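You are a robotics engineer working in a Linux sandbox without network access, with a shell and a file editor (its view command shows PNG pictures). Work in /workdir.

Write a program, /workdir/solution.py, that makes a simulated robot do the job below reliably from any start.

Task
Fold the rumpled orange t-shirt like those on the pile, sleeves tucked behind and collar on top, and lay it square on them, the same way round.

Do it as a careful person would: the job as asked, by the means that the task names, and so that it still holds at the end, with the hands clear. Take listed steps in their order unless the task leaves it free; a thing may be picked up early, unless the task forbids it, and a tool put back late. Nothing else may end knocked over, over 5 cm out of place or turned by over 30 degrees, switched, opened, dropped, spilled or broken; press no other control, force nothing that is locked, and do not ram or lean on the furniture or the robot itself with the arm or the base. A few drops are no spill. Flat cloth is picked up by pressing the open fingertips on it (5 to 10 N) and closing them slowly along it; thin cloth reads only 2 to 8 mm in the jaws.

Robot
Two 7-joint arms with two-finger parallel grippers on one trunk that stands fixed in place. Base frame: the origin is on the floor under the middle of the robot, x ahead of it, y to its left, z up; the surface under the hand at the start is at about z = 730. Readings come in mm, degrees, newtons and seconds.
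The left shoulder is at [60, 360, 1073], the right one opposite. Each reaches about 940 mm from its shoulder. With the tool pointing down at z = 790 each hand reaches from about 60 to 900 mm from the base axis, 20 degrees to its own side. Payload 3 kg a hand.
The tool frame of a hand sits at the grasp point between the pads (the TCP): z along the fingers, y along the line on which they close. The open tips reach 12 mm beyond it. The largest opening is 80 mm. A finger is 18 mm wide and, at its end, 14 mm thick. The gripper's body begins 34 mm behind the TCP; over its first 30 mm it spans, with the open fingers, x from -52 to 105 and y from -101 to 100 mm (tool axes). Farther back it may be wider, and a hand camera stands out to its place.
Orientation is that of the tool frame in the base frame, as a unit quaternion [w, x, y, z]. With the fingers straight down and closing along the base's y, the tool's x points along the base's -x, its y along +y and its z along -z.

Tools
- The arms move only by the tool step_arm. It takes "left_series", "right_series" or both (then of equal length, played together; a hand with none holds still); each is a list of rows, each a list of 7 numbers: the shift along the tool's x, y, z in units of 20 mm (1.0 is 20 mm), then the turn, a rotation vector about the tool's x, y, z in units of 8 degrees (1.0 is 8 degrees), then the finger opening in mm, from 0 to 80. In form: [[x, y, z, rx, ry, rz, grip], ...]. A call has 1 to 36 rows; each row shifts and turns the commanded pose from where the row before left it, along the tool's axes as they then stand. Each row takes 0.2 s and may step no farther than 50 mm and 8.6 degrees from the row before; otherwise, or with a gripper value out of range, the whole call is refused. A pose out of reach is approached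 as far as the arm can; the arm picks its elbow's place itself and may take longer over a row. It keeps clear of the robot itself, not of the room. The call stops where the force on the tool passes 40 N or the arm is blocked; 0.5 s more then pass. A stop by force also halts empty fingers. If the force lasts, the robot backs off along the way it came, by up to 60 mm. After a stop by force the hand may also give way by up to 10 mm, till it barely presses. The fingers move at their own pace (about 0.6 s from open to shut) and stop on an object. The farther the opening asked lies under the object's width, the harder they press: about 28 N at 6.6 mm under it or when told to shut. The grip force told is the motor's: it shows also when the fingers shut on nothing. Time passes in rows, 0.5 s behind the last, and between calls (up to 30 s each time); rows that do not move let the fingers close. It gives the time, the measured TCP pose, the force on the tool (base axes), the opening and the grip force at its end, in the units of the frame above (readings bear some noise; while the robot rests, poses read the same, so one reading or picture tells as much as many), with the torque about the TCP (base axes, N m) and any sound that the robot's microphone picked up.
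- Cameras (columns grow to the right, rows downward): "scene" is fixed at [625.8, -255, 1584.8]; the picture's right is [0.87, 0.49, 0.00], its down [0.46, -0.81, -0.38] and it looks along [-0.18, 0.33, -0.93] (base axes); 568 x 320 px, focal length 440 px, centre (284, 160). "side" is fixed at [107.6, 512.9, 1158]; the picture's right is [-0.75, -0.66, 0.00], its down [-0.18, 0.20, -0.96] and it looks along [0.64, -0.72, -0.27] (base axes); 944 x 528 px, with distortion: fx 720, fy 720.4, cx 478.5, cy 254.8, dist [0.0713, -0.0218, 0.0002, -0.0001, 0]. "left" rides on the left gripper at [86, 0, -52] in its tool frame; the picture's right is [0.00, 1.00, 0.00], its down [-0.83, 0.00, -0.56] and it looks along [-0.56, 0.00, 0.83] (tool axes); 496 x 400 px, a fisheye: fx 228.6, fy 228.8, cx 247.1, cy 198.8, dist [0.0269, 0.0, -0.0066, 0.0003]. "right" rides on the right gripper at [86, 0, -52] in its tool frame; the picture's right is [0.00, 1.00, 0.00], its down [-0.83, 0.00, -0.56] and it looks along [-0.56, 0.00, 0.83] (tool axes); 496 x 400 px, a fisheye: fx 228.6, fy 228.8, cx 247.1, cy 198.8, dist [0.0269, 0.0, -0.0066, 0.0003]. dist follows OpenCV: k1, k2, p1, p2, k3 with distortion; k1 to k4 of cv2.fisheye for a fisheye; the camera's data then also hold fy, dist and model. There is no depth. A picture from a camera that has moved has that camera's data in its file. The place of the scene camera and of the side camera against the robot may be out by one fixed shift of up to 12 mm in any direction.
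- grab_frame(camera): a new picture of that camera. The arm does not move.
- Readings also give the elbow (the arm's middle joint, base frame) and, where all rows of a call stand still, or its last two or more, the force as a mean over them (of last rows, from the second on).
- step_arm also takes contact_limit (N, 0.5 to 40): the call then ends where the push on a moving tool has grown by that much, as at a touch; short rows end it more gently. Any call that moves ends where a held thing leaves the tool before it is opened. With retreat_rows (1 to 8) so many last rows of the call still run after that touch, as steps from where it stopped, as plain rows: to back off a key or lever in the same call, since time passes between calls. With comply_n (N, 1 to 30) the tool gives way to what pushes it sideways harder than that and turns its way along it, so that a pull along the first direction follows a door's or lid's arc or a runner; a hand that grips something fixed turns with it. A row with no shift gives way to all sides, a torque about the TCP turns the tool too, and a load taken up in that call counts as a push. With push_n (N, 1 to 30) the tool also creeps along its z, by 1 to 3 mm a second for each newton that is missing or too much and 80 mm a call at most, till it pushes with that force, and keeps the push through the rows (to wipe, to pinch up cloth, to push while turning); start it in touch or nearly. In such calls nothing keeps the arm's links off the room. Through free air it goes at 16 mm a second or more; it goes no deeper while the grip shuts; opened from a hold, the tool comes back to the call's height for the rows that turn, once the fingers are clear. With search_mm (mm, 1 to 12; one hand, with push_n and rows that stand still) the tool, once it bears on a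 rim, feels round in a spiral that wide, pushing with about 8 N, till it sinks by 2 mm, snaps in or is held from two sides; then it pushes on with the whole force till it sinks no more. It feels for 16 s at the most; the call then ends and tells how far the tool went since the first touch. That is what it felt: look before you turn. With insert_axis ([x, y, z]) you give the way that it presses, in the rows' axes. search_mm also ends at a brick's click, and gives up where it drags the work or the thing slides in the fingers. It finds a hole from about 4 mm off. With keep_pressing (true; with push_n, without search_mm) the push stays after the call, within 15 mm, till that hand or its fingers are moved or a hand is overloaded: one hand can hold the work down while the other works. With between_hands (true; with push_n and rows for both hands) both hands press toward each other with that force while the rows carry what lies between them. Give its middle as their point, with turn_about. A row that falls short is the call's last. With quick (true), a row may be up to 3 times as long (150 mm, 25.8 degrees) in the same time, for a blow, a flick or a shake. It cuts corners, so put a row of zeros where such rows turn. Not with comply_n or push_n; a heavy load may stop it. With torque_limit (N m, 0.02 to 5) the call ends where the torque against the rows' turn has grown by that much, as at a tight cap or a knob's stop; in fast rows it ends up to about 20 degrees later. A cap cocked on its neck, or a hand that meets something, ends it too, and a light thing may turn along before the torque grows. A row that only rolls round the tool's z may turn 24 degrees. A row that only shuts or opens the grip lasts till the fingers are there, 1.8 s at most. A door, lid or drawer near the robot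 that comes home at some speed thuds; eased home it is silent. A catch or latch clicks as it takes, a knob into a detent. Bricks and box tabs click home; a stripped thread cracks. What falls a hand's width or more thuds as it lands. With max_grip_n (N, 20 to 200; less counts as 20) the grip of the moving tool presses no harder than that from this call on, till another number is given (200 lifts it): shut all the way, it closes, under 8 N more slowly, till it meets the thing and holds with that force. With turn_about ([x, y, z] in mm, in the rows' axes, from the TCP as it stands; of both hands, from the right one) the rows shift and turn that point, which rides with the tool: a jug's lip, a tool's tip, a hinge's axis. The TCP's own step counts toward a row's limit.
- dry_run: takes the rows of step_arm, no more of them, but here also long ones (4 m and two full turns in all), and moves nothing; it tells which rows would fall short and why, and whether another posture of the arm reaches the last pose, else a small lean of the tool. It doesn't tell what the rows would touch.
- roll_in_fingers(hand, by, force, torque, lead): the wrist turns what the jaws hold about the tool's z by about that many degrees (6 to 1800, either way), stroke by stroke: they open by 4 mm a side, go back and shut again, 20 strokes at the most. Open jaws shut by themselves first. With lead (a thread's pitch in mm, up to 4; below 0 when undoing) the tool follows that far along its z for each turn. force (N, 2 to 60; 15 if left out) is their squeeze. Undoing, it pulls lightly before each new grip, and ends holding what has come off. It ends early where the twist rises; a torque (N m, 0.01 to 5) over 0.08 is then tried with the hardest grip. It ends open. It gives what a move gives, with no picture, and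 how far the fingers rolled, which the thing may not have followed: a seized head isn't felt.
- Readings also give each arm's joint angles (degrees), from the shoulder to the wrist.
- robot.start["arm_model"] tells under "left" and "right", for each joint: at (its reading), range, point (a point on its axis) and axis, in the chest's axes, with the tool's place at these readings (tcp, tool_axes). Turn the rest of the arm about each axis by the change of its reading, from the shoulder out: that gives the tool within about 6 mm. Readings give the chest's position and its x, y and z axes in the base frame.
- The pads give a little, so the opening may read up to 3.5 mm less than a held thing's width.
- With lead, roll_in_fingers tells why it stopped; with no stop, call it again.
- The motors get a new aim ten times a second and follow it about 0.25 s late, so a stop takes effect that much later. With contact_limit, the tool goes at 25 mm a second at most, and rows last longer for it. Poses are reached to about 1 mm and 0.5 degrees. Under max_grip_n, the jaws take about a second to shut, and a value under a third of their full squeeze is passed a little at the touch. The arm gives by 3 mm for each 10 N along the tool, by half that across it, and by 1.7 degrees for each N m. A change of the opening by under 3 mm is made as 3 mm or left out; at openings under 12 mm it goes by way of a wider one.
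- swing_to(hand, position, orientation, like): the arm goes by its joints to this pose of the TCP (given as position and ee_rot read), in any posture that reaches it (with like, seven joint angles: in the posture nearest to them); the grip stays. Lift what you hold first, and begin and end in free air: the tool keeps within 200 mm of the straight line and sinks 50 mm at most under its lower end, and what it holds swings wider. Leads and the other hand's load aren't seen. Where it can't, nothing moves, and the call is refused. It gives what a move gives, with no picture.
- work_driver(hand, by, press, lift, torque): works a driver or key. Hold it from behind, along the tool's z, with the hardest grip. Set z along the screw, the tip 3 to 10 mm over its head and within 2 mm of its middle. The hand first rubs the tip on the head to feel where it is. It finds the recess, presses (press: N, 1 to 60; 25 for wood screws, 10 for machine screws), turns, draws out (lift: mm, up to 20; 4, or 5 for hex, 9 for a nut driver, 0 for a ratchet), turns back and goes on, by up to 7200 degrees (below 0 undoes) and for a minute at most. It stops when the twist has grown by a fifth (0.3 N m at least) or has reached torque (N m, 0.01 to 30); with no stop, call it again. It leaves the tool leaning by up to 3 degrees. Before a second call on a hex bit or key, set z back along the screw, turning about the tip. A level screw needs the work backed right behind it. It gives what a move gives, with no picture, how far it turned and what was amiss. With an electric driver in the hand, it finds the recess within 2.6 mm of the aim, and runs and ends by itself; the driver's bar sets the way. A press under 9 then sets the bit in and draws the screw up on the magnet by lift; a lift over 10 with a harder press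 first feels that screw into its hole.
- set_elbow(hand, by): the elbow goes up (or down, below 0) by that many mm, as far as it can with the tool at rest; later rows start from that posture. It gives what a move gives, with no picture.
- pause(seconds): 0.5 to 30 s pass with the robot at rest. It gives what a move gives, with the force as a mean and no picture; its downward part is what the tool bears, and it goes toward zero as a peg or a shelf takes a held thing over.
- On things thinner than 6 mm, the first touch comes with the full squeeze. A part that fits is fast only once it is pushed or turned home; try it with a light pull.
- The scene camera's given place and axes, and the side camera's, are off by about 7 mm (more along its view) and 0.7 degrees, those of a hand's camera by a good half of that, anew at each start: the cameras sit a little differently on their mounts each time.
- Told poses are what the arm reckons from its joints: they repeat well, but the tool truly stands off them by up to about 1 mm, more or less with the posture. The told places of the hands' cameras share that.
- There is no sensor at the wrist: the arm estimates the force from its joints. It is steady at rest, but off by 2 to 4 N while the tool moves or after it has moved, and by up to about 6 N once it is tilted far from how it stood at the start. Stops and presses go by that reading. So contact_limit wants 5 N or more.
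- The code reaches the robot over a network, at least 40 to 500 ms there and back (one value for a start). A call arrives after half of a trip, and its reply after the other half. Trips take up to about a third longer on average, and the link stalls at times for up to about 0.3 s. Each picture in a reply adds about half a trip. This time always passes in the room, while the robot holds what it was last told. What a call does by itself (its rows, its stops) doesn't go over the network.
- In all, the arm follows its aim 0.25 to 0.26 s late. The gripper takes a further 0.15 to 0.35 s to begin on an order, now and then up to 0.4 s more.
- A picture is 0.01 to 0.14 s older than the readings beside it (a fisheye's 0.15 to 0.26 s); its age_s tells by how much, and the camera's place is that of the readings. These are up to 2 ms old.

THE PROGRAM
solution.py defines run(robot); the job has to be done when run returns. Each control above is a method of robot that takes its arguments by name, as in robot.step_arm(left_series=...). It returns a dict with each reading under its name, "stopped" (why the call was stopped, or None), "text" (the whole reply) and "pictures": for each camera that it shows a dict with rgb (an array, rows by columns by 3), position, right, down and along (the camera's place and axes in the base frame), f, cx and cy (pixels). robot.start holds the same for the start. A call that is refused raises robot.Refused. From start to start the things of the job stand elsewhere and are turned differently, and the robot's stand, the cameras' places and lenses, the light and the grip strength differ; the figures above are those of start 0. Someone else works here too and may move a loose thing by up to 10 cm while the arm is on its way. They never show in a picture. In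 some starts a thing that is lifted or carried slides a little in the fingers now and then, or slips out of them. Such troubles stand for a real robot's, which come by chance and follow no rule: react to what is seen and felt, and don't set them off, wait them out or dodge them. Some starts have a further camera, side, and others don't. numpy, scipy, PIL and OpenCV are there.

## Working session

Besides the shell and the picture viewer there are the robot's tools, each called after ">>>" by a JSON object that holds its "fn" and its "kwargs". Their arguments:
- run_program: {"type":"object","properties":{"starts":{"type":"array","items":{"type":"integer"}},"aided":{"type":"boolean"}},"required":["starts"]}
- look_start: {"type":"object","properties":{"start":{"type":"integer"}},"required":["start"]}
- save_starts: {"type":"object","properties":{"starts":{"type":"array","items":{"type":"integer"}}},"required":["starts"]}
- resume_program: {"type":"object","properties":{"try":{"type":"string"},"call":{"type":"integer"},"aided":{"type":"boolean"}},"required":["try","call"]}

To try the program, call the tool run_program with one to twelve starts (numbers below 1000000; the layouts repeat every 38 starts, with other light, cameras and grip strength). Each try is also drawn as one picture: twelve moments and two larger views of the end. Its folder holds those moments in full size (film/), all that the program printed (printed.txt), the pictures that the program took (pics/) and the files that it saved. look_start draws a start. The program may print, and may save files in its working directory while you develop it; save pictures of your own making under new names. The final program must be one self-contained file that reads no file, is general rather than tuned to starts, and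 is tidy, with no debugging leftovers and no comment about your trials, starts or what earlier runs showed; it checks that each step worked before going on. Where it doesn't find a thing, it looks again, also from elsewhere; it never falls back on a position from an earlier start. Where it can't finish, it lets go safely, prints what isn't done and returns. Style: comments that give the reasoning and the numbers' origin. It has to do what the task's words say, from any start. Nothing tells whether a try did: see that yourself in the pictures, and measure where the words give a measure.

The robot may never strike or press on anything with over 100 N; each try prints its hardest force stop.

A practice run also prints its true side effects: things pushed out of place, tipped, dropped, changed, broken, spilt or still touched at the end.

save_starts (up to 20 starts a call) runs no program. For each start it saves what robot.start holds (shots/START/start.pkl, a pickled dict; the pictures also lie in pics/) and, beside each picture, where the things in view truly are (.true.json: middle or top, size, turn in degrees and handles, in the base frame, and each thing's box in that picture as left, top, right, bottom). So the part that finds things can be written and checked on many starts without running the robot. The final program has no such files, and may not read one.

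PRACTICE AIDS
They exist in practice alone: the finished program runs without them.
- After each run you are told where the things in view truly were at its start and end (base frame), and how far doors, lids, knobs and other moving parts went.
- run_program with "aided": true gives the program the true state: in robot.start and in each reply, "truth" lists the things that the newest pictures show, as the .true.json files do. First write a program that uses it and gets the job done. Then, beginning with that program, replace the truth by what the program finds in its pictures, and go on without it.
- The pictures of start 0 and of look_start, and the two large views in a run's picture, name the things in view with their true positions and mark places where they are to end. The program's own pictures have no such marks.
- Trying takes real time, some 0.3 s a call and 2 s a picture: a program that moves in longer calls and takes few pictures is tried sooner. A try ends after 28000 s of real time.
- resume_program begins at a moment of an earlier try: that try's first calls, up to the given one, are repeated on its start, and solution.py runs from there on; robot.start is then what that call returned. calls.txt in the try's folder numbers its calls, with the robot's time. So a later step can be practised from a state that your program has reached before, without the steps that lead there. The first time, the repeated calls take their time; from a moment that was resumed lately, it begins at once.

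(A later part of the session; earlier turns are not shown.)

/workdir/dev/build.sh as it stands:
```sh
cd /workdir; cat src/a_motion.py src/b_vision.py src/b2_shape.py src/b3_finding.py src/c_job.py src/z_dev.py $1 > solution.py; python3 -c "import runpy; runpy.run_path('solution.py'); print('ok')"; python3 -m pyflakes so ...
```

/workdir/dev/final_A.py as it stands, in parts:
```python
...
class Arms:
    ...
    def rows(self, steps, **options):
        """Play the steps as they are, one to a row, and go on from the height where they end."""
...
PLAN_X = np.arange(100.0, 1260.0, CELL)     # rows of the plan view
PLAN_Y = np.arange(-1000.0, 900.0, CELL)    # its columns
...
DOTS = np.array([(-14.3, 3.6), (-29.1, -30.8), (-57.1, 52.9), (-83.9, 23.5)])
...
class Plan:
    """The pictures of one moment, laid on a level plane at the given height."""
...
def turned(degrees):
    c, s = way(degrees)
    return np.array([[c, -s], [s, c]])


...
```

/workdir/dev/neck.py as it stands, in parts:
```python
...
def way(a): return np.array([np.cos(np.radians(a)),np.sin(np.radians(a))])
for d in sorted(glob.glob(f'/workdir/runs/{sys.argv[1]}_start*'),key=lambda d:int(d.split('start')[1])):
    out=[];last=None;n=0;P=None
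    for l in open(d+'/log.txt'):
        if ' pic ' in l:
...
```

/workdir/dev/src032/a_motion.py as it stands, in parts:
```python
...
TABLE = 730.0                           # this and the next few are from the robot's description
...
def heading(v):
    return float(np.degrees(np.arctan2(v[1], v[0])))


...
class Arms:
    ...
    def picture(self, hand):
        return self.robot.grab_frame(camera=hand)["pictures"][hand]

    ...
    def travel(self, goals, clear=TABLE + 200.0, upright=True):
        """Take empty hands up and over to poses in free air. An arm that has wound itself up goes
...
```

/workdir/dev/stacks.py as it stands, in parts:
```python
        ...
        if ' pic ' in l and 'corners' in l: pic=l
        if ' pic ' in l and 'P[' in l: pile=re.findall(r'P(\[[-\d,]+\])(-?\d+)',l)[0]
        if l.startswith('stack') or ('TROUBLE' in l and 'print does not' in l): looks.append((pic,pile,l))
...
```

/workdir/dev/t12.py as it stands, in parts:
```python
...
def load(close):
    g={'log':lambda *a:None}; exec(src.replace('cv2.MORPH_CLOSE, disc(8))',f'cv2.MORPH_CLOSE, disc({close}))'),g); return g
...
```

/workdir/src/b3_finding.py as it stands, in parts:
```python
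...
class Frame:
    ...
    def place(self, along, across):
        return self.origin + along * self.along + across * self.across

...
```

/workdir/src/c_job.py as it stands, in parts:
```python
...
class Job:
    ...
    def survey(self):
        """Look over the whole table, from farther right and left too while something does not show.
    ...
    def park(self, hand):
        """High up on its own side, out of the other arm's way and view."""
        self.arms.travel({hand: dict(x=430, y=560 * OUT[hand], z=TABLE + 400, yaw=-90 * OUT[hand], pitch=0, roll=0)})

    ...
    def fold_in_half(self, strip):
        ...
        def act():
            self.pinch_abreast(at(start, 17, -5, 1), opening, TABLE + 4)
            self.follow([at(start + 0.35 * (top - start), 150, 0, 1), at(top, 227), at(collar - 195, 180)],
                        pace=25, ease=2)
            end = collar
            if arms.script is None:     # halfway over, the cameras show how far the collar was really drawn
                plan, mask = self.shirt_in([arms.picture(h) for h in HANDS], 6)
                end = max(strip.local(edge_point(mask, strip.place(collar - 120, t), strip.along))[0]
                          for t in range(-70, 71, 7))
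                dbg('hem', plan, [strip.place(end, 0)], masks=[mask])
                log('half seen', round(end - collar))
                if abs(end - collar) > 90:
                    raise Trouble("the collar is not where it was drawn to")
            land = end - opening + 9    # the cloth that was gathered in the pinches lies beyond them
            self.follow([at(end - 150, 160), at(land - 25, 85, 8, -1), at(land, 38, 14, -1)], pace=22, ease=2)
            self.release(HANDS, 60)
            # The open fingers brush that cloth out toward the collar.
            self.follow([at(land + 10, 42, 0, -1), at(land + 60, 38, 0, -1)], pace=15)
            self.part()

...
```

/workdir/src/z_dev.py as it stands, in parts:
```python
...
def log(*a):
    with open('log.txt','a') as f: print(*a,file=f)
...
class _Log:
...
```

View /workdir/view/a.jpg

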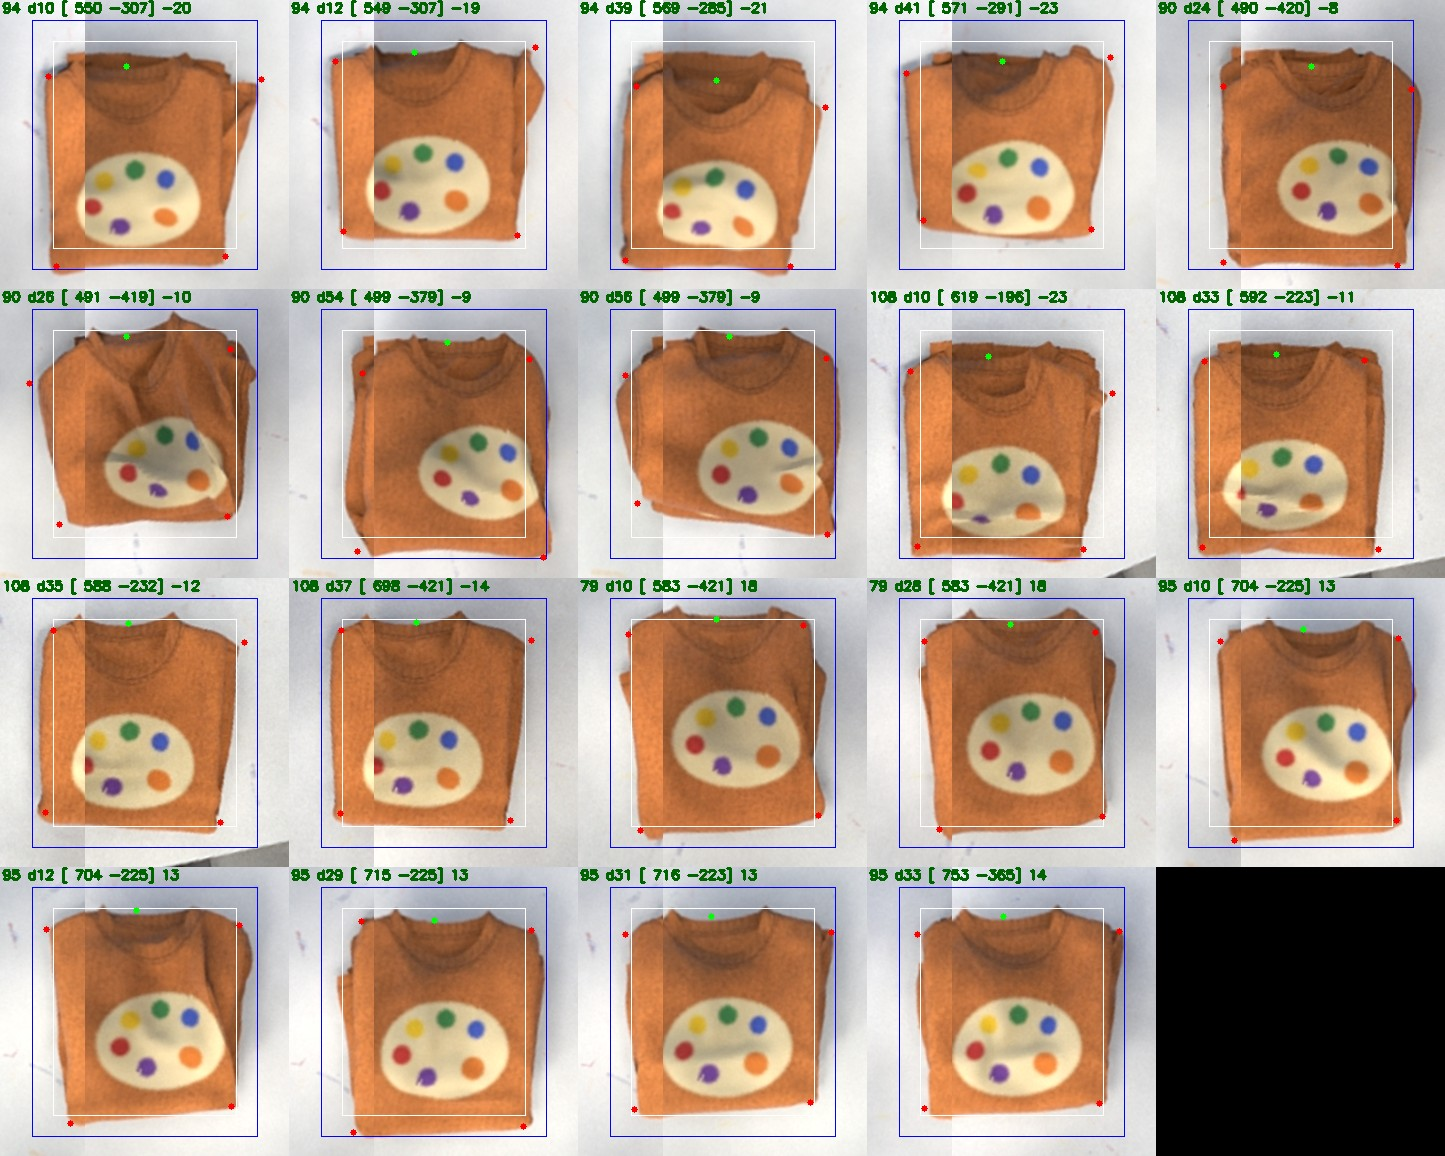

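```bash
cd /workdir; cat > dev/trace.py <<'EOF'
"trace.py RUN: own measures beside the truth at each stage"
import sys,glob,re,numpy as np
def way(a): return np.array([np.cos(np.radians(a)),np.sin(np.radians(a))])
for d in sorted(glob.glob(f'/workdir/runs/{sys.argv[1]}_start*'),key=lambda d:int(d.split('start')[1])):
    if len(sys.argv)>2 and d.split('start')[1] not in sys.argv[2].split(','): continue
    print('==',d.split('start')[1]); pic=None; pile=None; last=''
    for l in open(d+'/log.txt'):
        if ' pic ' in l and 'corners' in l: pic=l
        if ' pic ' in l and 'P[' in l: pile=re.findall(r'P(\[[-\d,]+\])(-?\d+)',l)[0]
        g=lambda k:np.array(eval(re.search(r'\b'+k+r'=(\S+)',pic).group(1)),float)
        if l.startswith('lie') and l.strip().endswith('True'): last=l
        if l.startswith('folded'):
            m=re.match(r'folded \[\s*(\S+)\.\s+(\S+)\.\] (\S+) length (\d+) widths (.*)',l); o=np.array([float(m[1]),float(m[2])]); a=float(m[3])
            f=lambda p:np.column_stack([(np.atleast_2d(p)[:,:2]-o)@way(a),(np.atleast_2d(p)[:,:2]-o)@way(a+90)]).round().astype(int)
            c=f(g('corners')); c=c[np.argsort(np.arctan2(c[:,1],c[:,0]))]
            if last: print('  ',last[last.find('length'):].strip()); last=''
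            t=f"   L/2 {int(m[4])//2} w {eval(m[5])[0]},{eval(m[5])[-1]} a {a} corners {str(c.tolist()).replace(' ','')} neck {f(g('neck'))[0]}"
            print(t)
        if l.startswith('pile '): print('  ',l.strip(),'true',pile)
        if l.startswith('variant') or l.startswith('half seen'): print('  ',l.strip())
        if l.startswith('stack'):
            o=np.array(eval(pile[0])); a=float(pile[1])
            f=lambda p:np.column_stack([(np.atleast_2d(p)[:,:2]-o)@way(a),(np.atleast_2d(p)[:,:2]-o)@way(a+90)]).round().astype(int)
            c=f(g('corners')); c=c[np.argsort(np.arctan2(c[:,1],c[:,0]))]
            print('   STACK',str(c.tolist()).replace(' ',''),'neck',f(g('neck'))[0],'own',l[l.find('neck'):][:17])
EOF
python3 dev/trace.py 033 108,94,90,79,92,80 | cut -c1-150
```

```text
== 79
   length 502 wedge 96 hem 286 True bow 5 span [94. 88. 98.] True
   L/2 238 w 211,198 a 94.9 corners [[-240,-93],[209,-112],[232,79],[-232,116]] neck [231 -14]
   half seen 13
   L/2 124 w 215,217 a 102.3 corners [[-125,-96],[82,-119],[104,93],[-103,117]] neck [110 -21]
   pile [ 587. -418.] 18.1 true ('[583,-421]', '18')
   L/2 124 w 216,216 a 102.4 corners [[-126,-96],[82,-119],[104,93],[-102,117]] neck [110 -21]
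   variant carry half 94 free 211 skew 10
   STACK [[-109,-113],[114,-95],[104,111],[-126,97]] neck [122   8] own neck [121.   6.] 
   length 498 wedge 103 hem 286 True bow 3 span [ 95.  85. 101.] True
   L/2 239 w 207,200 a 96.0 corners [[-244,-91],[208,-116],[231,78],[-230,115]] neck [233 -14]
   half seen -2
   L/2 119 w 210,213 a 103.1 corners [[-121,-91],[98,-99],[113,96],[-102,111]] neck [107 -16]
   pile [ 587. -418.] 18.1 true ('[583,-421]', '18')
   L/2 120 w 209,213 a 103.4 corners [[-121,-91],[97,-100],[113,94],[-101,110]] neck [107 -17]
   variant carry half 91 free 202 skew 6
   STACK [[-110,-106],[107,-99],[95,103],[-125,85]] neck [116   2] own neck [115.   1.] 
== 80
   length 495 wedge 98 hem 274 True bow 3 span [95. 87. 99.] True
   L/2 236 w 203,204 a 94.1 corners [[-229,-97],[211,-115],[234,87],[-225,107]] neck [233  -7]
   half seen -2
   L/2 118 w 212,209 a 97.7 corners [[-115,-95],[88,-116],[114,95],[-106,112]] neck [112  -8]
   pile [ 677. -410.] -18.3 true ('[672,-410]', '-18')
   pile [ 586. -250.] -17.2 true ('[581,-250]', '-17')
   L/2 118 w 213,209 a 96.9 corners [[-112,-97],[91,-115],[113,96],[-106,111]] neck [113  -7]
   variant carry half 92 free 203 skew 1
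   STACK [[-107,-110],[107,-111],[110,106],[-118,94]] neck [125  -1] own neck [127.  -9.] 
   STACK [[-107,-111],[108,-111],[109,105],[-118,93]] neck [125  -2] own neck [126.  -8.] 
== 90
   length 514 wedge 95 hem 280 True bow 1 span [ 94.  93. 100.] True
   L/2 247 w 203,211 a 91.5 corners [[-239,-100],[209,-107],[224,99],[-241,110]] neck [229   6]
   half seen 0
   L/2 132 w 222,218 a 94.5 corners [[-125,-106],[94,-103],[100,109],[-115,118]] neck [114   9]
   length 491 wedge 101 hem 282 True bow 10 span [101.  84.  90.] True
   L/2 243 w 215,211 a 91.7 corners [[-241,-97],[212,-96],[221,107],[-228,120]] neck [227  -1]
   half seen 2
   L/2 125 w 218,220 a 94.1 corners [[-119,-95],[108,-102],[106,102],[-111,111]] neck [109  -8]
   pile [ 492. -426.] -8.0 true ('[490,-420]', '-8')
   L/2 126 w 218,220 a 94.2 corners [[-119,-96],[108,-103],[106,101],[-111,110]] neck [109  -9]
   variant carry half 95 free 218 skew 1
   STACK [[-142,-114],[66,-130],[69,91],[-138,91]] neck [ 93 -12] own neck [ 95. -16.] 
   variant again half 92 mid -14 -26 start -128 free 185 skew -4
   STACK [[-97,-97],[99,-100],[59,135],[-106,101]] neck [115  22] own neck [106.  13.] 
   length 514 wedge 99 hem 274 True bow 1 span [100.  94.  94.] True
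   L/2 248 w 199,213 a 91.6 corners [[-242,-99],[206,-112],[221,100],[-240,102]] neck [229   1]
   length 487 wedge 101 hem 284 True bow 4 span [105.  80.  92.] True
   L/2 242 w 213,197 a 93.4 corners [[-243,-97],[208,-92],[221,93],[-221,120]] neck [228  -9]
   half seen -6
   L/2 126 w 229,218 a 96.2 corners [[-117,-104],[105,-101],[103,104],[-107,121]] neck [110 -11]
   pile [ 493. -426.] -9.6 true ('[491,-419]', '-10')
   pile [ 500. -386.] -8.4 true ('[499,-379]', '-9')
   L/2 126 w 228,218 a 96.5 corners [[-118,-103],[103,-101],[102,103],[-107,122]] neck [109 -11]
   variant carry half 100 free 219 skew 2
   STACK [[-146,-128],[88,-113],[71,84],[-138,90]] neck [108 -16] own neck [ 98. -20.] 
   variant again half 98 mid -10 -26 start -128 free 188 skew 10
   STACK [[-118,-123],[89,-122],[69,114],[-82,100]] neck [115  -7] own neck [103. -11.] 
== 92
   length 494 wedge 100 hem 278 True bow 3 span [92. 88. 95.] True
   L/2 236 w 199,195 a 93.0 corners [[-235,-98],[212,-99],[224,83],[-236,107]] neck [228 -10]
   half seen 4
   L/2 120 w 191,201 a 97.9 corners [[-122,-91],[102,-92],[105,110],[-108,101]] neck [106 -14]
   pile [ 573. -425.] 0.2 true ('[568,-424]', '1')
   pile [ 575. -340.] 1.0 true ('[570,-340]', '1')
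   L/2 120 w 191,203 a 97.5 corners [[-121,-91],[103,-90],[104,111],[-109,101]] neck [106 -12]
   variant carry half 81 free 207 skew 3
   STACK [[-122,-101],[107,-101],[104,86],[-128,84]] neck [114   2] own neck [113.  -5.] 
   STACK [[-124,-100],[104,-104],[105,83],[-126,85]] neck [115  -2] own neck [111.  -4.] 
== 94
   length 498 wedge 97 hem 280 True bow 2 span [ 97.  95. 102.] True
   L/2 239 w 191,196 a 93.2 corners [[-240,-101],[216,-105],[215,92],[-243,95]] neck [229  -8]
   half seen -13
   L/2 116 w 210,202 a 94.7 corners [[-115,-107],[115,-83],[110,98],[-117,104]] neck [98 -8]
   pile [ 480. -458.] -22.0 true ('[482,-465]', '-22')
   pile [ 548. -300.] -20.8 true ('[550,-307]', '-20')
   L/2 116 w 212,202 a 94.9 corners [[-116,-107],[114,-83],[111,98],[-117,104]] neck [98 -8]
   variant carry half 92 free 197 skew 0
   STACK [[-132,-95],[77,-137],[80,113],[-142,105]] neck [92 22] own neck [86. 29.] an
   variant again half 86 mid 2 3 start -128 free 176 skew -3
   STACK [[-106,-98],[115,-119],[98,116],[-101,107]] neck [109  23] own neck [102.  32.] 
   length 485 wedge 105 hem 274 True bow 1 span [91. 93. 97.] True
   L/2 236 w 195,201 a 90.6 corners [[-237,-96],[208,-108],[216,90],[-244,102]] neck [228  -7]
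   half seen -14
   L/2 119 w 209,205 a 91.7 corners [[-115,-105],[103,-92],[115,99],[-110,106]] neck [98 -7]
   pile [ 493. -453.] -21.8 true ('[494,-460]', '-22')
   pile [ 568. -278.] -21.5 true ('[570,-285]', '-21')
   L/2 119 w 209,205 a 91.6 corners [[-115,-105],[103,-92],[115,99],[-110,106]] neck [98 -7]
   variant carry half 91 free 197 skew 3
   STACK [[-143,-80],[44,-120],[69,102],[-136,115]] neck [75  7] own neck [80. 20.] an
   variant again half 89 mid 10 4 start -128 free 170 skew 3
   STACK [[-99,-93],[103,-116],[84,124],[-89,104]] neck [98 11] own neck [105.  12.] 
== 108
   length 486 wedge 99 hem 280 True bow 3 span [ 89.  87. 103.] True
   L/2 233 w 189,201 a 90.6 corners [[-236,-102],[211,-105],[220,88],[-240,89]] neck [226  -5]
   half seen -6
   L/2 112 w 205,207 a 90.6 corners [[-118,-100],[114,-80],[101,105],[-120,98]] neck [98 -6]
   pile [ 715. -420.] -26.9 true ('[718,-432]', '-27')
   pile [ 615. -186.] -22.6 true ('[619,-196]', '-23')
   L/2 113 w 205,205 a 90.3 corners [[-118,-99],[115,-79],[101,106],[-120,99]] neck [98 -5]
   variant carry half 88 free 194 skew -4
   length 486 wedge 97 hem 272 True bow 5 span [93. 93. 89.] True
   L/2 236 w 205,195 a 92.4 corners [[-243,-98],[222,-93],[224,94],[-241,96]] neck [230  -4]
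   half seen 4
   L/2 116 w 204,216 a 98.0 corners [[-110,-108],[107,-97],[86,108],[-114,101]] neck [104 -17]
   pile [ 706. -409.] -23.0 true ('[709,-419]', '-23')
   pile [ 587. -214.] -10.1 true ('[592,-223]', '-11')
   L/2 116 w 193,218 a 97.1 corners [[-108,-109],[108,-95],[84,109],[-116,99]] neck [104 -15]
   variant carry half 83 free 194 skew -4
   STACK [[-136,-91],[86,-75],[85,113],[-134,116]] neck [93 28] own neck [93. 34.] an
   variant again half 91 mid 13 25 start -128 free 183 skew 12
   STACK [[-117,-88],[94,-117],[109,108],[-106,117]] neck [118  19] own neck [108.  15.] 
   STACK [[-115,-89],[97,-115],[109,109],[-107,109]] neck [119  20] own neck [108.  19.] 
```

```bash
cd /workdir; cat > dev/exp_cal.py <<'EOF'

def run(robot):
    r=_Log(robot); job=Job(r); arms=job.arms; out=[]
    job.survey(); spot=job.pile.place(-45,10)
    truth=[t for t in robot.start['truth'] if 'folded' in t['name']]
    def shot(tag,h,xy,yaw,pitch,z):
        try:
            arms.travel({h:dict(xy=xy,z=TABLE+z,yaw=yaw,pitch=pitch,roll=0,grip=80)},TABLE+200)
        except Trouble as t: log('TROUBLE',tag,t); print(tag,t)
        out.append((tag,h,arms.picture(h)))
        if tag in 'AH': out.append((tag+'2',h,arms.picture(h)))
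    for tag,yaw,ahead,pitch,z in (('F',90,120,-5,400),('E',90,20,-20,340),('D',120,20,-20,340),('C',30,20,-20,340),('G',30,20,-20,210),('B',-60,20,-20,340),('A',-60,200,-5,400)):
        shot(tag,'right',np.clip(spot-ahead*way(yaw),[380,-620],[800,-30]),yaw,pitch,z)
    job.park('right')
    near=np.array([np.clip(spot[0],420,620),max(spot[1]+200,-130)]); yaw=heading(spot-near)
    for tag,xy,y,z in (('J',near+[0,150],heading(spot-near-[0,150]),400),('H',near,yaw,400),('I',near,yaw+30,400),('K',near,yaw,260)):
        shot(tag,'left',xy,y,-5,z)
    _pickle.dump((out,truth,job.pile.origin,job.pile.angle),open('cal.pkl','wb'))
EOF
sh dev/build.sh dev/exp_cal.py
```

```text
ok
```

>>> {"fn": "run_program", "kwargs": {"starts": [79,80,85,90,92,94,95,96,105,108,88,101], "aided": true}}

```text
start 79: the program ran to its end; ended at 38 s after 32 calls; force stops 0; side effects: none; picture: runs/034_start79/film.png
truly, at the start (base frame, mm): orange t-shirt middle [551.0, -83.0, 756.0], its own corners (two of the hem, then the upper outer ends) [[493.0, -95.0, 736.0], [527.0, -54.0, 732.0], [554.0, -118.0, 731.0], [578.0, 61.0, 737.0]], the middle of its top edge [598.0, -53.0, 732.0], 20% lying open; folded orange t-shirt middle [583.0, -421.0, 761.0], turned -72.0 degrees; folded orange t-shirt middle [585.0, -422.0, 740.0], turned -74.0 degrees
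truly, at the end (base frame, mm): orange t-shirt middle [551.0, -83.0, 756.0], its own corners (two of the hem, then the upper outer ends) [[493.0, -95.0, 736.0], [527.0, -54.0, 732.0], [554.0, -118.0, 731.0], [578.0, 61.0, 737.0]], the middle of its top edge [598.0, -53.0, 732.0], 20% lying open; folded orange t-shirt middle [583.0, -421.0, 761.0], turned -72.0 degrees; folded orange t-shirt middle [585.0, -422.0, 740.0], turned -74.0 degrees

start 80: the program ran to its end; ended at 37 s after 32 calls; force stops 0; side effects: none; picture: runs/034_start80/film.png
truly, at the start (base frame, mm): orange t-shirt middle [594.0, -147.0, 756.0], its own corners (two of the hem, then the upper outer ends) [[535.0, -154.0, 736.0], [574.0, -116.0, 732.0], [594.0, -182.0, 731.0], [634.0, -7.0, 737.0]], the middle of its top edge [644.0, -122.0, 732.0], 20% lying open; folded orange t-shirt middle [672.0, -410.0, 761.0], turned -108.0 degrees; folded orange t-shirt middle [667.0, -417.0, 740.0], turned -111.0 degrees
truly, at the end (base frame, mm): orange t-shirt middle [594.0, -147.0, 756.0], its own corners (two of the hem, then the upper outer ends) [[535.0, -154.0, 736.0], [574.0, -116.0, 732.0], [594.0, -182.0, 731.0], [634.0, -7.0, 737.0]], the middle of its top edge [644.0, -122.0, 732.0], 20% lying open; folded orange t-shirt middle [672.0, -410.0, 761.0], turned -108.0 degrees; folded orange t-shirt middle [667.0, -417.0, 740.0], turned -111.0 degrees

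start 85: the program ran to its end; ended at 39 s after 32 calls; force stops 0; side effects: none; picture: runs/034_start85/film.png
truly, at the start (base frame, mm): orange t-shirt middle [545.0, 66.0, 756.0], its own corners (two of the hem, then the upper outer ends) [[488.0, 49.0, 736.0], [519.0, 93.0, 732.0], [551.0, 32.0, 731.0], [558.0, 212.0, 737.0]], the middle of its top edge [589.0, 101.0, 732.0], 21% lying open; folded orange t-shirt middle [682.0, -355.0, 761.0], turned -95.0 degrees; folded orange t-shirt middle [679.0, -369.0, 740.0], turned -98.0 degrees; wash basket middle [895.0, 510.0, 795.0], turned -90.0 degrees
truly, at the end (base frame, mm): orange t-shirt middle [545.0, 66.0, 756.0], its own corners (two of the hem, then the upper outer ends) [[488.0, 49.0, 736.0], [519.0, 93.0, 732.0], [551.0, 32.0, 731.0], [558.0, 212.0, 737.0]], the middle of its top edge [589.0, 101.0, 732.0], 21% lying open; folded orange t-shirt middle [682.0, -355.0, 761.0], turned -95.0 degrees; folded orange t-shirt middle [679.0, -369.0, 740.0], turned -98.0 degrees

start 90: the program ran to its end; ended at 36 s after 32 calls; force stops 0; side effects: none; picture: runs/034_start90/film.png
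truly, at the start (base frame, mm): orange t-shirt middle [551.0, -117.0, 756.0], its own corners (two of the hem, then the upper outer ends) [[496.0, -138.0, 736.0], [524.0, -92.0, 732.0], [560.0, -151.0, 731.0], [555.0, 29.0, 737.0]], the middle of its top edge [593.0, -80.0, 732.0], 20% lying open; folded orange t-shirt middle [490.0, -420.0, 761.0], turned -98.0 degrees; folded orange t-shirt middle [486.0, -435.0, 740.0], turned -101.0 degrees; wash basket middle [795.0, 410.0, 795.0], turned -90.0 degrees
truly, at the end (base frame, mm): orange t-shirt middle [551.0, -117.0, 756.0], its own corners (two of the hem, then the upper outer ends) [[496.0, -138.0, 736.0], [524.0, -92.0, 732.0], [560.0, -151.0, 731.0], [555.0, 29.0, 737.0]], the middle of its top edge [593.0, -80.0, 732.0], 20% lying open; folded orange t-shirt middle [490.0, -420.0, 761.0], turned -98.0 degrees; folded orange t-shirt middle [486.0, -435.0, 740.0], turned -101.0 degrees

start 92: the program ran to its end; ended at 38 s after 32 calls; force stops 0; side effects: none; picture: runs/034_start92/film.png
truly, at the start (base frame, mm): orange t-shirt middle [721.0, -154.0, 756.0], its own corners (two of the hem, then the upper outer ends) [[661.0, -153.0, 736.0], [704.0, -121.0, 732.0], [716.0, -189.0, 731.0], [779.0, -20.0, 737.0]], the middle of its top edge [773.0, -136.0, 732.0], 20% lying open; folded orange t-shirt middle [568.0, -424.0, 761.0], turned -89.0 degrees; folded orange t-shirt middle [566.0, -433.0, 740.0], turned -92.0 degrees
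truly, at the end (base frame, mm): orange t-shirt middle [721.0, -154.0, 756.0], its own corners (two of the hem, then the upper outer ends) [[661.0, -153.0, 736.0], [704.0, -121.0, 732.0], [716.0, -189.0, 731.0], [779.0, -20.0, 737.0]], the middle of its top edge [773.0, -136.0, 732.0], 20% lying open; folded orange t-shirt middle [568.0, -424.0, 761.0], turned -89.0 degrees; folded orange t-shirt middle [566.0, -433.0, 740.0], turned -92.0 degrees

start 94: the program ran to its end; ended at 47 s after 31 calls; force stops 0; side effects: none; picture: runs/034_start94/film.png
truly, at the start (base frame, mm): orange t-shirt middle [537.0, -193.0, 756.0], its own corners (two of the hem, then the upper outer ends) [[485.0, -224.0, 736.0], [505.0, -174.0, 732.0], [551.0, -225.0, 731.0], [515.0, -49.0, 737.0]], the middle of its top edge [571.0, -150.0, 732.0], 20% lying open; folded orange t-shirt middle [482.0, -465.0, 761.0], turned -112.0 degrees; folded orange t-shirt middle [477.0, -469.0, 740.0], turned -114.0 degrees
truly, at the end (base frame, mm): orange t-shirt middle [537.0, -193.0, 756.0], its own corners (two of the hem, then the upper outer ends) [[485.0, -224.0, 736.0], [505.0, -174.0, 732.0], [551.0, -225.0, 731.0], [515.0, -49.0, 737.0]], the middle of its top edge [571.0, -150.0, 732.0], 20% lying open; folded orange t-shirt middle [482.0, -465.0, 761.0], turned -112.0 degrees; folded orange t-shirt middle [477.0, -469.0, 740.0], turned -114.0 degrees

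start 95: the program ran to its end; ended at 52 s after 32 calls; force stops 0; side effects: none; picture: runs/034_start95/film.png
truly, at the start (base frame, mm): orange t-shirt middle [670.0, -47.0, 756.0], its own corners (two of the hem, then the upper outer ends) [[610.0, -46.0, 736.0], [654.0, -14.0, 732.0], [665.0, -82.0, 731.0], [729.0, 86.0, 737.0]], the middle of its top edge [722.0, -29.0, 732.0], 20% lying open; folded orange t-shirt middle [733.0, -364.0, 761.0], turned -78.0 degrees; folded orange t-shirt middle [735.0, -365.0, 740.0], turned -80.0 degrees
truly, at the end (base frame, mm): orange t-shirt middle [670.0, -47.0, 756.0], its own corners (two of the hem, then the upper outer ends) [[610.0, -46.0, 736.0], [654.0, -14.0, 732.0], [665.0, -82.0, 731.0], [729.0, 86.0, 737.0]], the middle of its top edge [722.0, -29.0, 732.0], 20% lying open; folded orange t-shirt middle [733.0, -364.0, 761.0], turned -78.0 degrees; folded orange t-shirt middle [735.0, -365.0, 740.0], turned -80.0 degrees

start 96: the program ran to its end; ended at 35 s after 32 calls; force stops 0; side effects: none; picture: runs/034_start96/film.png
truly, at the start (base frame, mm): orange t-shirt middle [610.0, 20.0, 756.0], its own corners (two of the hem, then the upper outer ends) [[551.0, 11.0, 736.0], [588.0, 50.0, 732.0], [611.0, -15.0, 731.0], [645.0, 162.0, 737.0]], the middle of its top edge [658.0, 47.0, 732.0], 20% lying open; folded orange t-shirt middle [638.0, -348.0, 761.0], turned -93.0 degrees; folded orange t-shirt middle [636.0, -359.0, 740.0], turned -95.0 degrees
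truly, at the end (base frame, mm): orange t-shirt middle [610.0, 20.0, 756.0], its own corners (two of the hem, then the upper outer ends) [[551.0, 11.0, 736.0], [588.0, 50.0, 732.0], [611.0, -15.0, 731.0], [645.0, 162.0, 737.0]], the middle of its top edge [658.0, 47.0, 732.0], 20% lying open; folded orange t-shirt middle [638.0, -348.0, 761.0], turned -93.0 degrees; folded orange t-shirt middle [636.0, -359.0, 740.0], turned -95.0 degrees

start 105: the program ran to its end; ended at 48 s after 32 calls; force stops 0; side effects: none; picture: runs/034_start105/film.png
truly, at the start (base frame, mm): orange t-shirt middle [447.0, -42.0, 756.0], its own corners (two of the hem, then the upper outer ends) [[395.0, -71.0, 736.0], [417.0, -22.0, 732.0], [461.0, -75.0, 731.0], [432.0, 103.0, 737.0]], the middle of its top edge [484.0, 0.0, 732.0], 20% lying open; wash basket middle [795.0, 410.0, 795.0], turned -90.0 degrees; folded orange t-shirt middle [580.0, -500.0, 761.0], turned -101.0 degrees
truly, at the end (base frame, mm): orange t-shirt middle [447.0, -42.0, 756.0], its own corners (two of the hem, then the upper outer ends) [[395.0, -71.0, 736.0], [417.0, -22.0, 732.0], [461.0, -75.0, 731.0], [432.0, 103.0, 737.0]], the middle of its top edge [484.0, 0.0, 732.0], 20% lying open; folded orange t-shirt middle [580.0, -500.0, 761.0], turned -101.0 degrees; folded orange t-shirt middle [576.0, -513.0, 740.0], turned -103.0 degrees

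start 108: the program ran to its end; ended at 38 s after 32 calls; force stops 0; side effects: none; picture: runs/034_start108/film.png
truly, at the start (base frame, mm): orange t-shirt middle [623.0, -114.0, 756.0], its own corners (two of the hem, then the upper outer ends) [[574.0, -148.0, 736.0], [590.0, -96.0, 732.0], [640.0, -145.0, 731.0], [592.0, 29.0, 737.0]], the middle of its top edge [655.0, -68.0, 732.0], 20% lying open; folded orange t-shirt middle [718.0, -432.0, 761.0], turned -117.0 degrees; folded orange t-shirt middle [713.0, -433.0, 740.0], turned -120.0 degrees
truly, at the end (base frame, mm): orange t-shirt middle [623.0, -114.0, 756.0], its own corners (two of the hem, then the upper outer ends) [[574.0, -148.0, 736.0], [590.0, -96.0, 732.0], [640.0, -145.0, 731.0], [592.0, 29.0, 737.0]], the middle of its top edge [655.0, -68.0, 732.0], 20% lying open; folded orange t-shirt middle [718.0, -432.0, 761.0], turned -117.0 degrees; folded orange t-shirt middle [713.0, -433.0, 740.0], turned -120.0 degrees

start 88: the program ran to its end; ended at 35 s after 32 calls; force stops 0; side effects: none; picture: runs/034_start88/film.png
truly, at the start (base frame, mm): orange t-shirt middle [574.0, -166.0, 756.0], its own corners (two of the hem, then the upper outer ends) [[522.0, -196.0, 736.0], [542.0, -146.0, 732.0], [588.0, -198.0, 731.0], [554.0, -22.0, 737.0]], the middle of its top edge [609.0, -123.0, 732.0], 20% lying open; folded orange t-shirt middle [707.0, -437.0, 761.0], turned -100.0 degrees; folded orange t-shirt middle [704.0, -451.0, 740.0], turned -102.0 degrees
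truly, at the end (base frame, mm): orange t-shirt middle [574.0, -166.0, 756.0], its own corners (two of the hem, then the upper outer ends) [[522.0, -196.0, 736.0], [542.0, -146.0, 732.0], [588.0, -198.0, 731.0], [554.0, -22.0, 737.0]], the middle of its top edge [609.0, -123.0, 732.0], 20% lying open; folded orange t-shirt middle [707.0, -437.0, 761.0], turned -100.0 degrees; folded orange t-shirt middle [704.0, -451.0, 740.0], turned -102.0 degrees

start 101: the program ran to its end; ended at 33 s after 32 calls; force stops 0; side effects: none; picture: runs/034_start101/film.png
truly, at the start (base frame, mm): orange t-shirt middle [467.0, -1.0, 756.0], its own corners (two of the hem, then the upper outer ends) [[425.0, -45.0, 736.0], [431.0, 9.0, 732.0], [489.0, -28.0, 731.0], [407.0, 132.0, 737.0]], the middle of its top edge [488.0, 50.0, 732.0], 20% lying open; folded orange t-shirt middle [459.0, -276.0, 761.0], turned -118.0 degrees; folded orange t-shirt middle [454.0, -278.0, 740.0], turned -121.0 degrees
truly, at the end (base frame, mm): orange t-shirt middle [467.0, -1.0, 756.0], its own corners (two of the hem, then the upper outer ends) [[425.0, -45.0, 736.0], [431.0, 9.0, 732.0], [489.0, -28.0, 731.0], [407.0, 132.0, 737.0]], the middle of its top edge [488.0, 50.0, 732.0], 20% lying open; folded orange t-shirt middle [459.0, -276.0, 761.0], turned -118.0 degrees; folded orange t-shirt middle [454.0, -278.0, 740.0], turned -121.0 degrees
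```

```bash
cd /workdir; cat > dev/cal1.py <<'EOF'
import sys,glob,pickle,numpy as np,cv2,importlib.util,itertools
spec=importlib.util.spec_from_file_location('S','/workdir/dev/final_A.py'); S=importlib.util.module_from_spec(spec); spec.loader.exec_module(S)
def dots(plan):
    red,yellow=plan.red,plan.yellow
    colours=[(red<-0.2)&(yellow>0.2),(red<0.1)&(yellow<-0.25),(red>0.72)&(yellow<0.36),(red>0.25)&(yellow<-0.25)]
    spots=[]
    for colour in colours:
        _,_,sizes,middles=cv2.connectedComponentsWithStats(colour.astype(np.uint8))
        dot=abs(sizes[:,cv2.CC_STAT_AREA]*4-260)<200
        spots.append([S.PLAN_X[0],S.PLAN_Y[0]]+2*middles[dot,::-1])
    found=[]
    for green in spots[0]:
        for d in itertools.product(*(s[np.linalg.norm(s-green,axis=1)<90] for s in spots[1:])):
            seen=np.array([green,*d]); spread=(S.DOTS-S.DOTS.mean(0)).T@seen
            angle=S.heading([spread[0,0]+spread[1,1],spread[0,1]-spread[1,0]]); middles=seen-S.DOTS@S.turned(angle).T
            found.append((np.linalg.norm(middles-middles.mean(0),axis=1).max(),seen,middles.mean(0),angle))
    return sorted(found,key=lambda f:f[0])
D={}
for d in sorted(glob.glob(f'/workdir/runs/{sys.argv[1]}_start*')):
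    out,truth,o,a=pickle.load(open(d+'/cal.pkl','rb')); n=int(d.split('start')[1]); t=max(truth,key=lambda t:t['centre'][2]); rows=[]; txt=''
    for tag,h,c in out:
        f=[x for x in dots(S.Plan([c],761.)) if np.linalg.norm(x[2]-o)<40]
        if f and f[0][0]<8:
            rows.append((tag,h,{k:v for k,v in c.items() if k!='rgb'},f[0][1])); e=f[0][2]-t['centre'][:2]; txt+=f' {tag}({e[0]:.0f},{e[1]:.0f})'
        else: txt+=f' {tag}--'
    print(n,t['centre'][:2],txt); D[n]=(rows,np.array(t['centre'][:2]),t['yaw']+90)
pickle.dump(D,open(f'/workdir/dev/cal{sys.argv[1]}.pkl','wb'))
EOF
python3 dev/cal1.py 034; grep -h TROUBLE runs/034*/log.txt
```

```text
101 [459.0, -276.0]  F(4,-6) E(5,-3) D(6,-2) C(-1,-5) G(3,-2) B(-3,1) A(-4,1) A2(-4,1) J(-5,-11) H(-5,-9) H2(-5,-9) I(-1,-8) K(-5,-7)
105 [580.0, -500.0]  F(2,7) E(2,6) D(1,7) C(4,2) G(4,3) B(-1,-1) A(1,-4) A2(1,-4) J-- H(-2,-9) H2(-2,-10) I-- K--
108 [718.0, -432.0]  F(-1,11) E(-2,11) D(-5,8) C(7,9) G(6,10) B(6,1) A(8,-2) A2(8,-3) J-- H(-4,-3) H2(-3,-2) I(-2,-3) K(-2,-5)
79 [583.0, -421.0]  F(7,4) E(6,4) D(5,6) C(4,-2) G(5,-1) B(-4,-1) A(-4,-4) A2(-4,-5) J-- H(-11,-6) H2(-11,-3) I(-11,-6) K(-11,-2)
80 [672.0, -410.0]  F(6,-0) E(6,-0) D(6,3) C(0,-5) G(3,-3) B(-8,-1) A(-6,-2) A2(-7,-2) J-- H(-6,-4) H2(-5,-4) I(-3,-5) K(-4,-8)
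85 [682.0, -355.0]  F(2,4) E(1,1) D(1,2) C(2,-1) G(2,-1) B(0,-2) A(0,-1) A2(0,-3) J(-4,-13) H(-4,-11) H2(-3,-10) I(1,-10) K(-4,-11)
88 [707.0, -437.0]  F(6,2) E(0,-2) D(3,3) C(-1,-2) G(3,1) B(-6,3) A(-5,3) A2(-6,2) J-- H(-6,-5) H2(-7,-4) I(-6,-5) K(-3,-15)
90 [490.0, -420.0]  F(3,-6) E(3,-6) D(5,-4) C(-5,-4) G(-2,-5) B(-7,4) A(-6,4) A2(-6,5) J(2,4) H(1,10) H2(1,10) I(-4,9) K(0,0)
92 [568.0, -424.0]  F(5,-1) E(4,-2) D(4,-0) C(1,-4) G(0,-4) B(-5,-0) A(-6,1) A2(-6,0) J-- H(-4,1) H2(-3,1) I(-4,-1) K(-1,-4)
94 [482.0, -465.0]  F(-2,8) E(-2,7) D(-4,5) C(2,6) G(3,6) B(3,-0) A(4,-4) A2(4,-3) J-- H(-4,2) H2(-4,2) I(-5,-2) K(-3,-1)
95 [733.0, -364.0]  F(2,-3) E(2,-3) D(4,-2) C(-5,-2) G(-3,-1) B(-5,7) A(-6,7) A2(-6,7) J(-6,2) H(-7,2) H2(-7,3) I(-8,-1) K(-6,1)
96 [638.0, -348.0]  F(3,-4) E(2,-4) D(4,-3) C(-5,-3) G(-2,-2) B(-2,5) A(-1,-0) A2(-2,5) J(-2,-1) H(-2,0) H2(-2,1) I(-3,1) K(1,-7)
```

```bash
cd /workdir; cat > dev/cal2.py <<'EOF'
import sys,pickle,numpy as np
from scipy.optimize import least_squares
from scipy.spatial.transform import Rotation as R
np.set_printoptions(precision=1,suppress=True,linewidth=200)
D=pickle.load(open('/workdir/dev/cal034.pkl','rb'))
DOTS=np.array([(-14.3,3.6),(-29.1,-30.8),(-57.1,52.9),(-83.9,23.5)])
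def turned(a): c,s=np.cos(np.radians(a)),np.sin(np.radians(a)); return np.array([[c,-s],[s,c]])
def landed(c,seen,e,z,z0=761.):
    A=np.array([c['right'],c['down'],c['along']]); p=np.array(c['position'])
    ray=(np.column_stack([seen,[z0]*len(seen)])-p)@A.T
    ray=R.from_rotvec(e[3:],degrees=True).apply(ray)@A; p=p+e[:3]@A
    return p[:2]+ray[:,:2]*((z-p[2])/ray[:,2])[:,None]
SIG=np.array([3,3,4,.3,.3,.3])
names=list(D)
def res(x):
    M=x[:12].reshape(4,3); r=[]
    for k,n in enumerate(names):
        v=x[12+15*k:27+15*k]; rows,o,a=D[n]; P=o+v[12:14]+M[:,:2]@turned(a+v[14]).T
        r+= [v[:6]/SIG,v[6:12]/SIG,v[12:]/.3]
        for tag,h,c,seen in rows:
            if tag in('A','H'): continue
            r.append(((landed(c,seen,v[:6] if h=='left' else v[6:12],M[:,2])-P)/1.0).ravel())
    return np.concatenate(r)
x0=np.concatenate([np.column_stack([DOTS,[761]*4]).ravel(),np.zeros(15*len(names))])
s=least_squares(res,x0,loss='soft_l1'); M=s.x[:12].reshape(4,3); print(M)
E={n:s.x[12+15*k:27+15*k] for k,n in enumerate(names)}
for n in names:
    v=E[n]; rows,o,a=D[n]; P=o+v[12:14]+M[:,:2]@turned(a+v[14]).T
    print(n,'L',v[:3],np.round(v[3:6],2).tolist(),'R',v[6:9],np.round(v[9:12],2).tolist(),' '.join(f"{t}:{np.sqrt(((landed(c,sn,v[:6] if h=='left' else v[6:12],M[:,2])-P)**2).sum(1).mean()):.1f}" for t,h,c,sn in rows))
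print('sd',np.array(list(E.values())).std(0).round(2).tolist(),'mean',np.array(list(E.values())).mean(0).round(2).tolist())
pickle.dump((M,E),open('/workdir/dev/calref.pkl','wb'))
EOF
time python3 dev/cal2.py
```

```text
[[-14.9   5.6 764.7]
 [-29.2 -28.8 767.1]
 [-56.8  53.  769.9]
 [-83.8  25.2 766.3]]
101 L [ 4.8  2.6 -4. ] [0.69, 0.05, -0.26] R [ 2.9 -3.7  2.9] [-1.2, 0.04, -0.14] F:1.8 E:1.0 D:1.0 C:0.6 G:0.7 B:0.5 A:0.8 A2:0.8 J:0.4 H:1.4 H2:1.2 I:0.8 K:0.5
105 L [ 1.3 -2.6  0.8] [0.18, 0.13, 0.0] R [ 1.1 -1.3  0.3] [0.05, 0.18, 0.06] F:0.2 E:0.3 D:0.6 C:0.5 G:0.2 B:0.2 A:0.4 A2:0.3 H:0.6 H2:0.4
108 L [2.5 0.3 2.5] [-0.02, 0.17, -0.31] R [-2.1 -7.2  4.3] [-0.34, -0.05, 0.12] F:1.0 E:0.9 D:0.3 C:1.6 G:0.2 B:0.8 A:1.0 A2:0.5 H:1.8 H2:0.5 I:0.6 K:0.5
79 L [ 7.2  2.9 -1.9] [0.23, 0.37, -0.38] R [ 2.5 -1.1  8.2] [-0.15, 0.51, 0.06] F:0.6 E:0.6 D:0.5 C:1.0 G:0.2 B:0.4 A:1.3 A2:0.2 H:4.5 H2:2.2 I:0.9 K:0.8
80 L [ 0.6 -1.7  1.4] [-0.16, 0.22, -0.35] R [ 5.2 -0.5  5.5] [-0.49, 0.2, -0.07] F:0.4 E:0.2 D:0.3 C:0.6 G:0.5 B:1.1 A:1.0 A2:0.3 H:2.2 H2:1.0 I:0.6 K:0.7
85 L [ 4.9  0.1 -2.2] [0.53, -0.05, -0.23] R [ 1.  -0.9 -9.8] [-0.15, 0.04, -0.25] F:0.4 E:0.4 D:0.5 C:0.7 G:0.4 B:0.6 A:1.3 A2:0.3 J:0.4 H:1.3 H2:0.8 I:0.7 K:0.6
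88 L [ 1.6 -3.1 14.7] [-0.46, 0.2, -0.57] R [ 1.2 -2.2  3.5] [-0.79, 0.41, 0.24] F:2.0 E:3.6 D:0.5 C:0.6 G:1.5 B:0.6 A:0.9 A2:0.4 H:1.3 H2:2.3 I:1.6 K:0.8
90 L [ 1.   5.2 12.4] [-0.58, -0.46, -0.62] R [3.5 3.6 1.7] [-0.59, -0.08, -0.15] F:0.7 E:0.5 D:1.3 C:1.5 G:0.8 B:1.1 A:1.0 A2:0.3 J:0.4 H:3.6 H2:3.5 I:1.3 K:0.9
92 L [-0.5  1.2  7.2] [-0.38, 0.23, -0.16] R [  2.1   1.2 -10.6] [-0.36, 0.34, -0.19] F:0.7 E:0.3 D:1.0 C:0.6 G:0.3 B:0.5 A:1.2 A2:0.5 H:2.0 H2:1.3 I:0.5 K:0.8
94 L [1.7 2.  2. ] [-0.22, 0.29, 0.19] R [-2.2 -1.9  1.3] [0.11, 0.08, -0.21] F:0.2 E:0.5 D:0.3 C:0.3 G:0.2 B:0.3 A:0.9 A2:0.6 H:0.4 H2:0.3 I:0.2 K:0.4
95 L [4.5 2.8 4.5] [-0.28, 0.22, 0.15] R [-0.6  2.9  1.3] [-0.59, 0.38, 0.11] F:0.6 E:0.2 D:0.2 C:0.5 G:0.2 B:0.4 A:0.5 A2:0.5 J:0.5 H:1.6 H2:0.4 I:0.5 K:0.5
96 L [-3.2 -4.6 10. ] [-0.92, 0.4, -0.62] R [1.6 4.3 1.5] [-0.28, -0.1, -0.03] F:1.5 E:0.3 D:0.5 C:1.6 G:0.6 B:0.8 A:4.8 A2:0.5 J:0.5 H:2.3 H2:1.5 I:1.1 K:1.2
sd [2.68, 2.78, 5.72, 0.44, 0.22, 0.26, 2.09, 3.1, 5.36, 0.35, 0.2, 0.15, 0.59, 1.02, 0.13] mean [2.2, 0.42, 3.95, -0.11, 0.15, -0.26, 1.34, -0.58, 0.84, -0.4, 0.16, -0.04, -0.08, 0.2, -0.0]
real	0m13.192s
user	0m15.347s
sys	0m0.087s
```

```bash
cd /workdir; cat > dev/cal3.py <<'EOF'
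"prints of the face-up shirt in the pictures of a run, by each camera"
import sys,glob,pickle,os,numpy as np
sys.argv=['x','none']; exec(open('/workdir/dev/cal1.py').read().split('D={}')[0])
out={}
for d in sorted(glob.glob('/workdir/runs/033_start*')):
    n=int(d.split('start')[1]); out[n]=[]
    for f in sorted(glob.glob(d+'/d*_lie.pkl'))[:7]:
        cs=pickle.load(open(f,'rb')); fs=[[x for x in dots(S.Plan([c],735.)) if x[2][1]>-60 and x[0]<10] for c in cs]
        if all(fs): out[n].append([({k:v for k,v in c.items() if k!='rgb'},x[0][1]) for c,x in zip(cs,fs)])
    print(n,len(out[n]))
pickle.dump(out,open('/workdir/dev/calshirt.pkl','wb'))
EOF
python3 dev/cal3.py | tr '\n' ';'; cat > dev/cal4.py <<'EOF'
exec(open('/workdir/dev/cal2.py').read().split('names=')[0])
M,E=pickle.load(open('/workdir/dev/calref.pkl','rb')); SH=pickle.load(open('/workdir/dev/calshirt.pkl','rb'))
SIG=np.array([2.5,2.5,5,.3,.3,.3])
def fit(rows,tags,Z):
    rows=[r for r in rows if r[0] in tags]
    def res(x):
        L=np.array([landed(c,sn,x[:6] if h=='left' else x[6:],Z) for t,h,c,sn in rows])
        return np.concatenate([x[:6]/SIG,x[6:]/SIG,(L-L.mean(0)).ravel()/0.7])
    s=least_squares(res,np.zeros(12)); return s.x,np.abs(s.fun[12:]).max()*.7
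def judge(name,get):
    pe=[];dis=[]
    for n in D:
        x=get(n); rows,o,a=D[n]; t,h,c,sn=[r for r in rows if r[0]=='E'][0]
        pe.append((landed(c,sn,x[6:],M[:,2])-o-M[:,:2]@turned(a).T).mean(0))
        dd=[(landed(l[0],l[1],x[:6],735.,735.)-landed(r[0],r[1],x[6:],735.,735.)).mean(0) for l,r in SH[n]]
        if dd: dis.append(np.mean(dd,0))
    pe,dis=np.array(pe),np.array(dis)
    print(f'{name:28s} pile mean',pe.mean(0),'sd',pe.std(0),'| L-R on shirt mean',dis.mean(0),'sd',dis.std(0),'max',np.abs(dis).max(0))
judge('none',lambda n:np.zeros(12)); judge('ref',lambda n:E[n][:12])
for tags in ('B C D A2 F H2 I K J','B C D H2 I','B C D A2 H2 I','B C D F H2 I','B C D A2 I','B C D A2 I K','B D A2 I','B C D A2 H2','A2 E C I K'):
    judge(tags,lambda n:fit(D[n][0],tags.split(),M[:,2])[0]); print('     worst',np.array([fit(D[n][0],tags.split(),M[:,2])[1] for n in D]))
EOF
python3 dev/cal4.py
```

```text
101 0;105 0;108 0;79 0;80 0;85 0;88 0;90 0;92 0;94 0;95 0;96 0;/workdir/dev/cal4.py:18: RuntimeWarning: Mean of empty slice.
  print(f'{name:28s} pile mean',pe.mean(0),'sd',pe.std(0),'| L-R on shirt mean',dis.mean(0),'sd',dis.std(0),'max',np.abs(dis).max(0))
numpy/_core/_methods.py:144: RuntimeWarning: invalid value encountered in scalar divide
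  ret = ret.dtype.type(ret / rcount)
numpy/_core/_methods.py:222: RuntimeWarning: Degrees of freedom <= 0 for slice
  ret = _var(a, axis=axis, dtype=dtype, out=out, ddof=ddof,
numpy/_core/_methods.py:180: RuntimeWarning: invalid value encountered in divide
  arrmean = um.true_divide(arrmean, div, out=arrmean,
numpy/_core/_methods.py:214: RuntimeWarning: invalid value encountered in scalar divide
  ret = ret.dtype.type(ret / rcount)
Traceback (most recent call last):
  File "/workdir/dev/cal4.py", line 19, in <module>
    judge('none',lambda n:np.zeros(12)); judge('ref',lambda n:E[n][:12])
    ~~~~~^^^^^^^^^^^^^^^^^^^^^^^^^^^^^^
  File "/workdir/dev/cal4.py", line 18, in judge
    print(f'{name:28s} pile mean',pe.mean(0),'sd',pe.std(0),'| L-R on shirt mean',dis.mean(0),'sd',dis.std(0),'max',np.abs(dis).max(0))
                                                                                                                    ~~~~~~~~~~~~~~~^^^
ValueError: zero-size array to reduction operation maximum which has no identity
```

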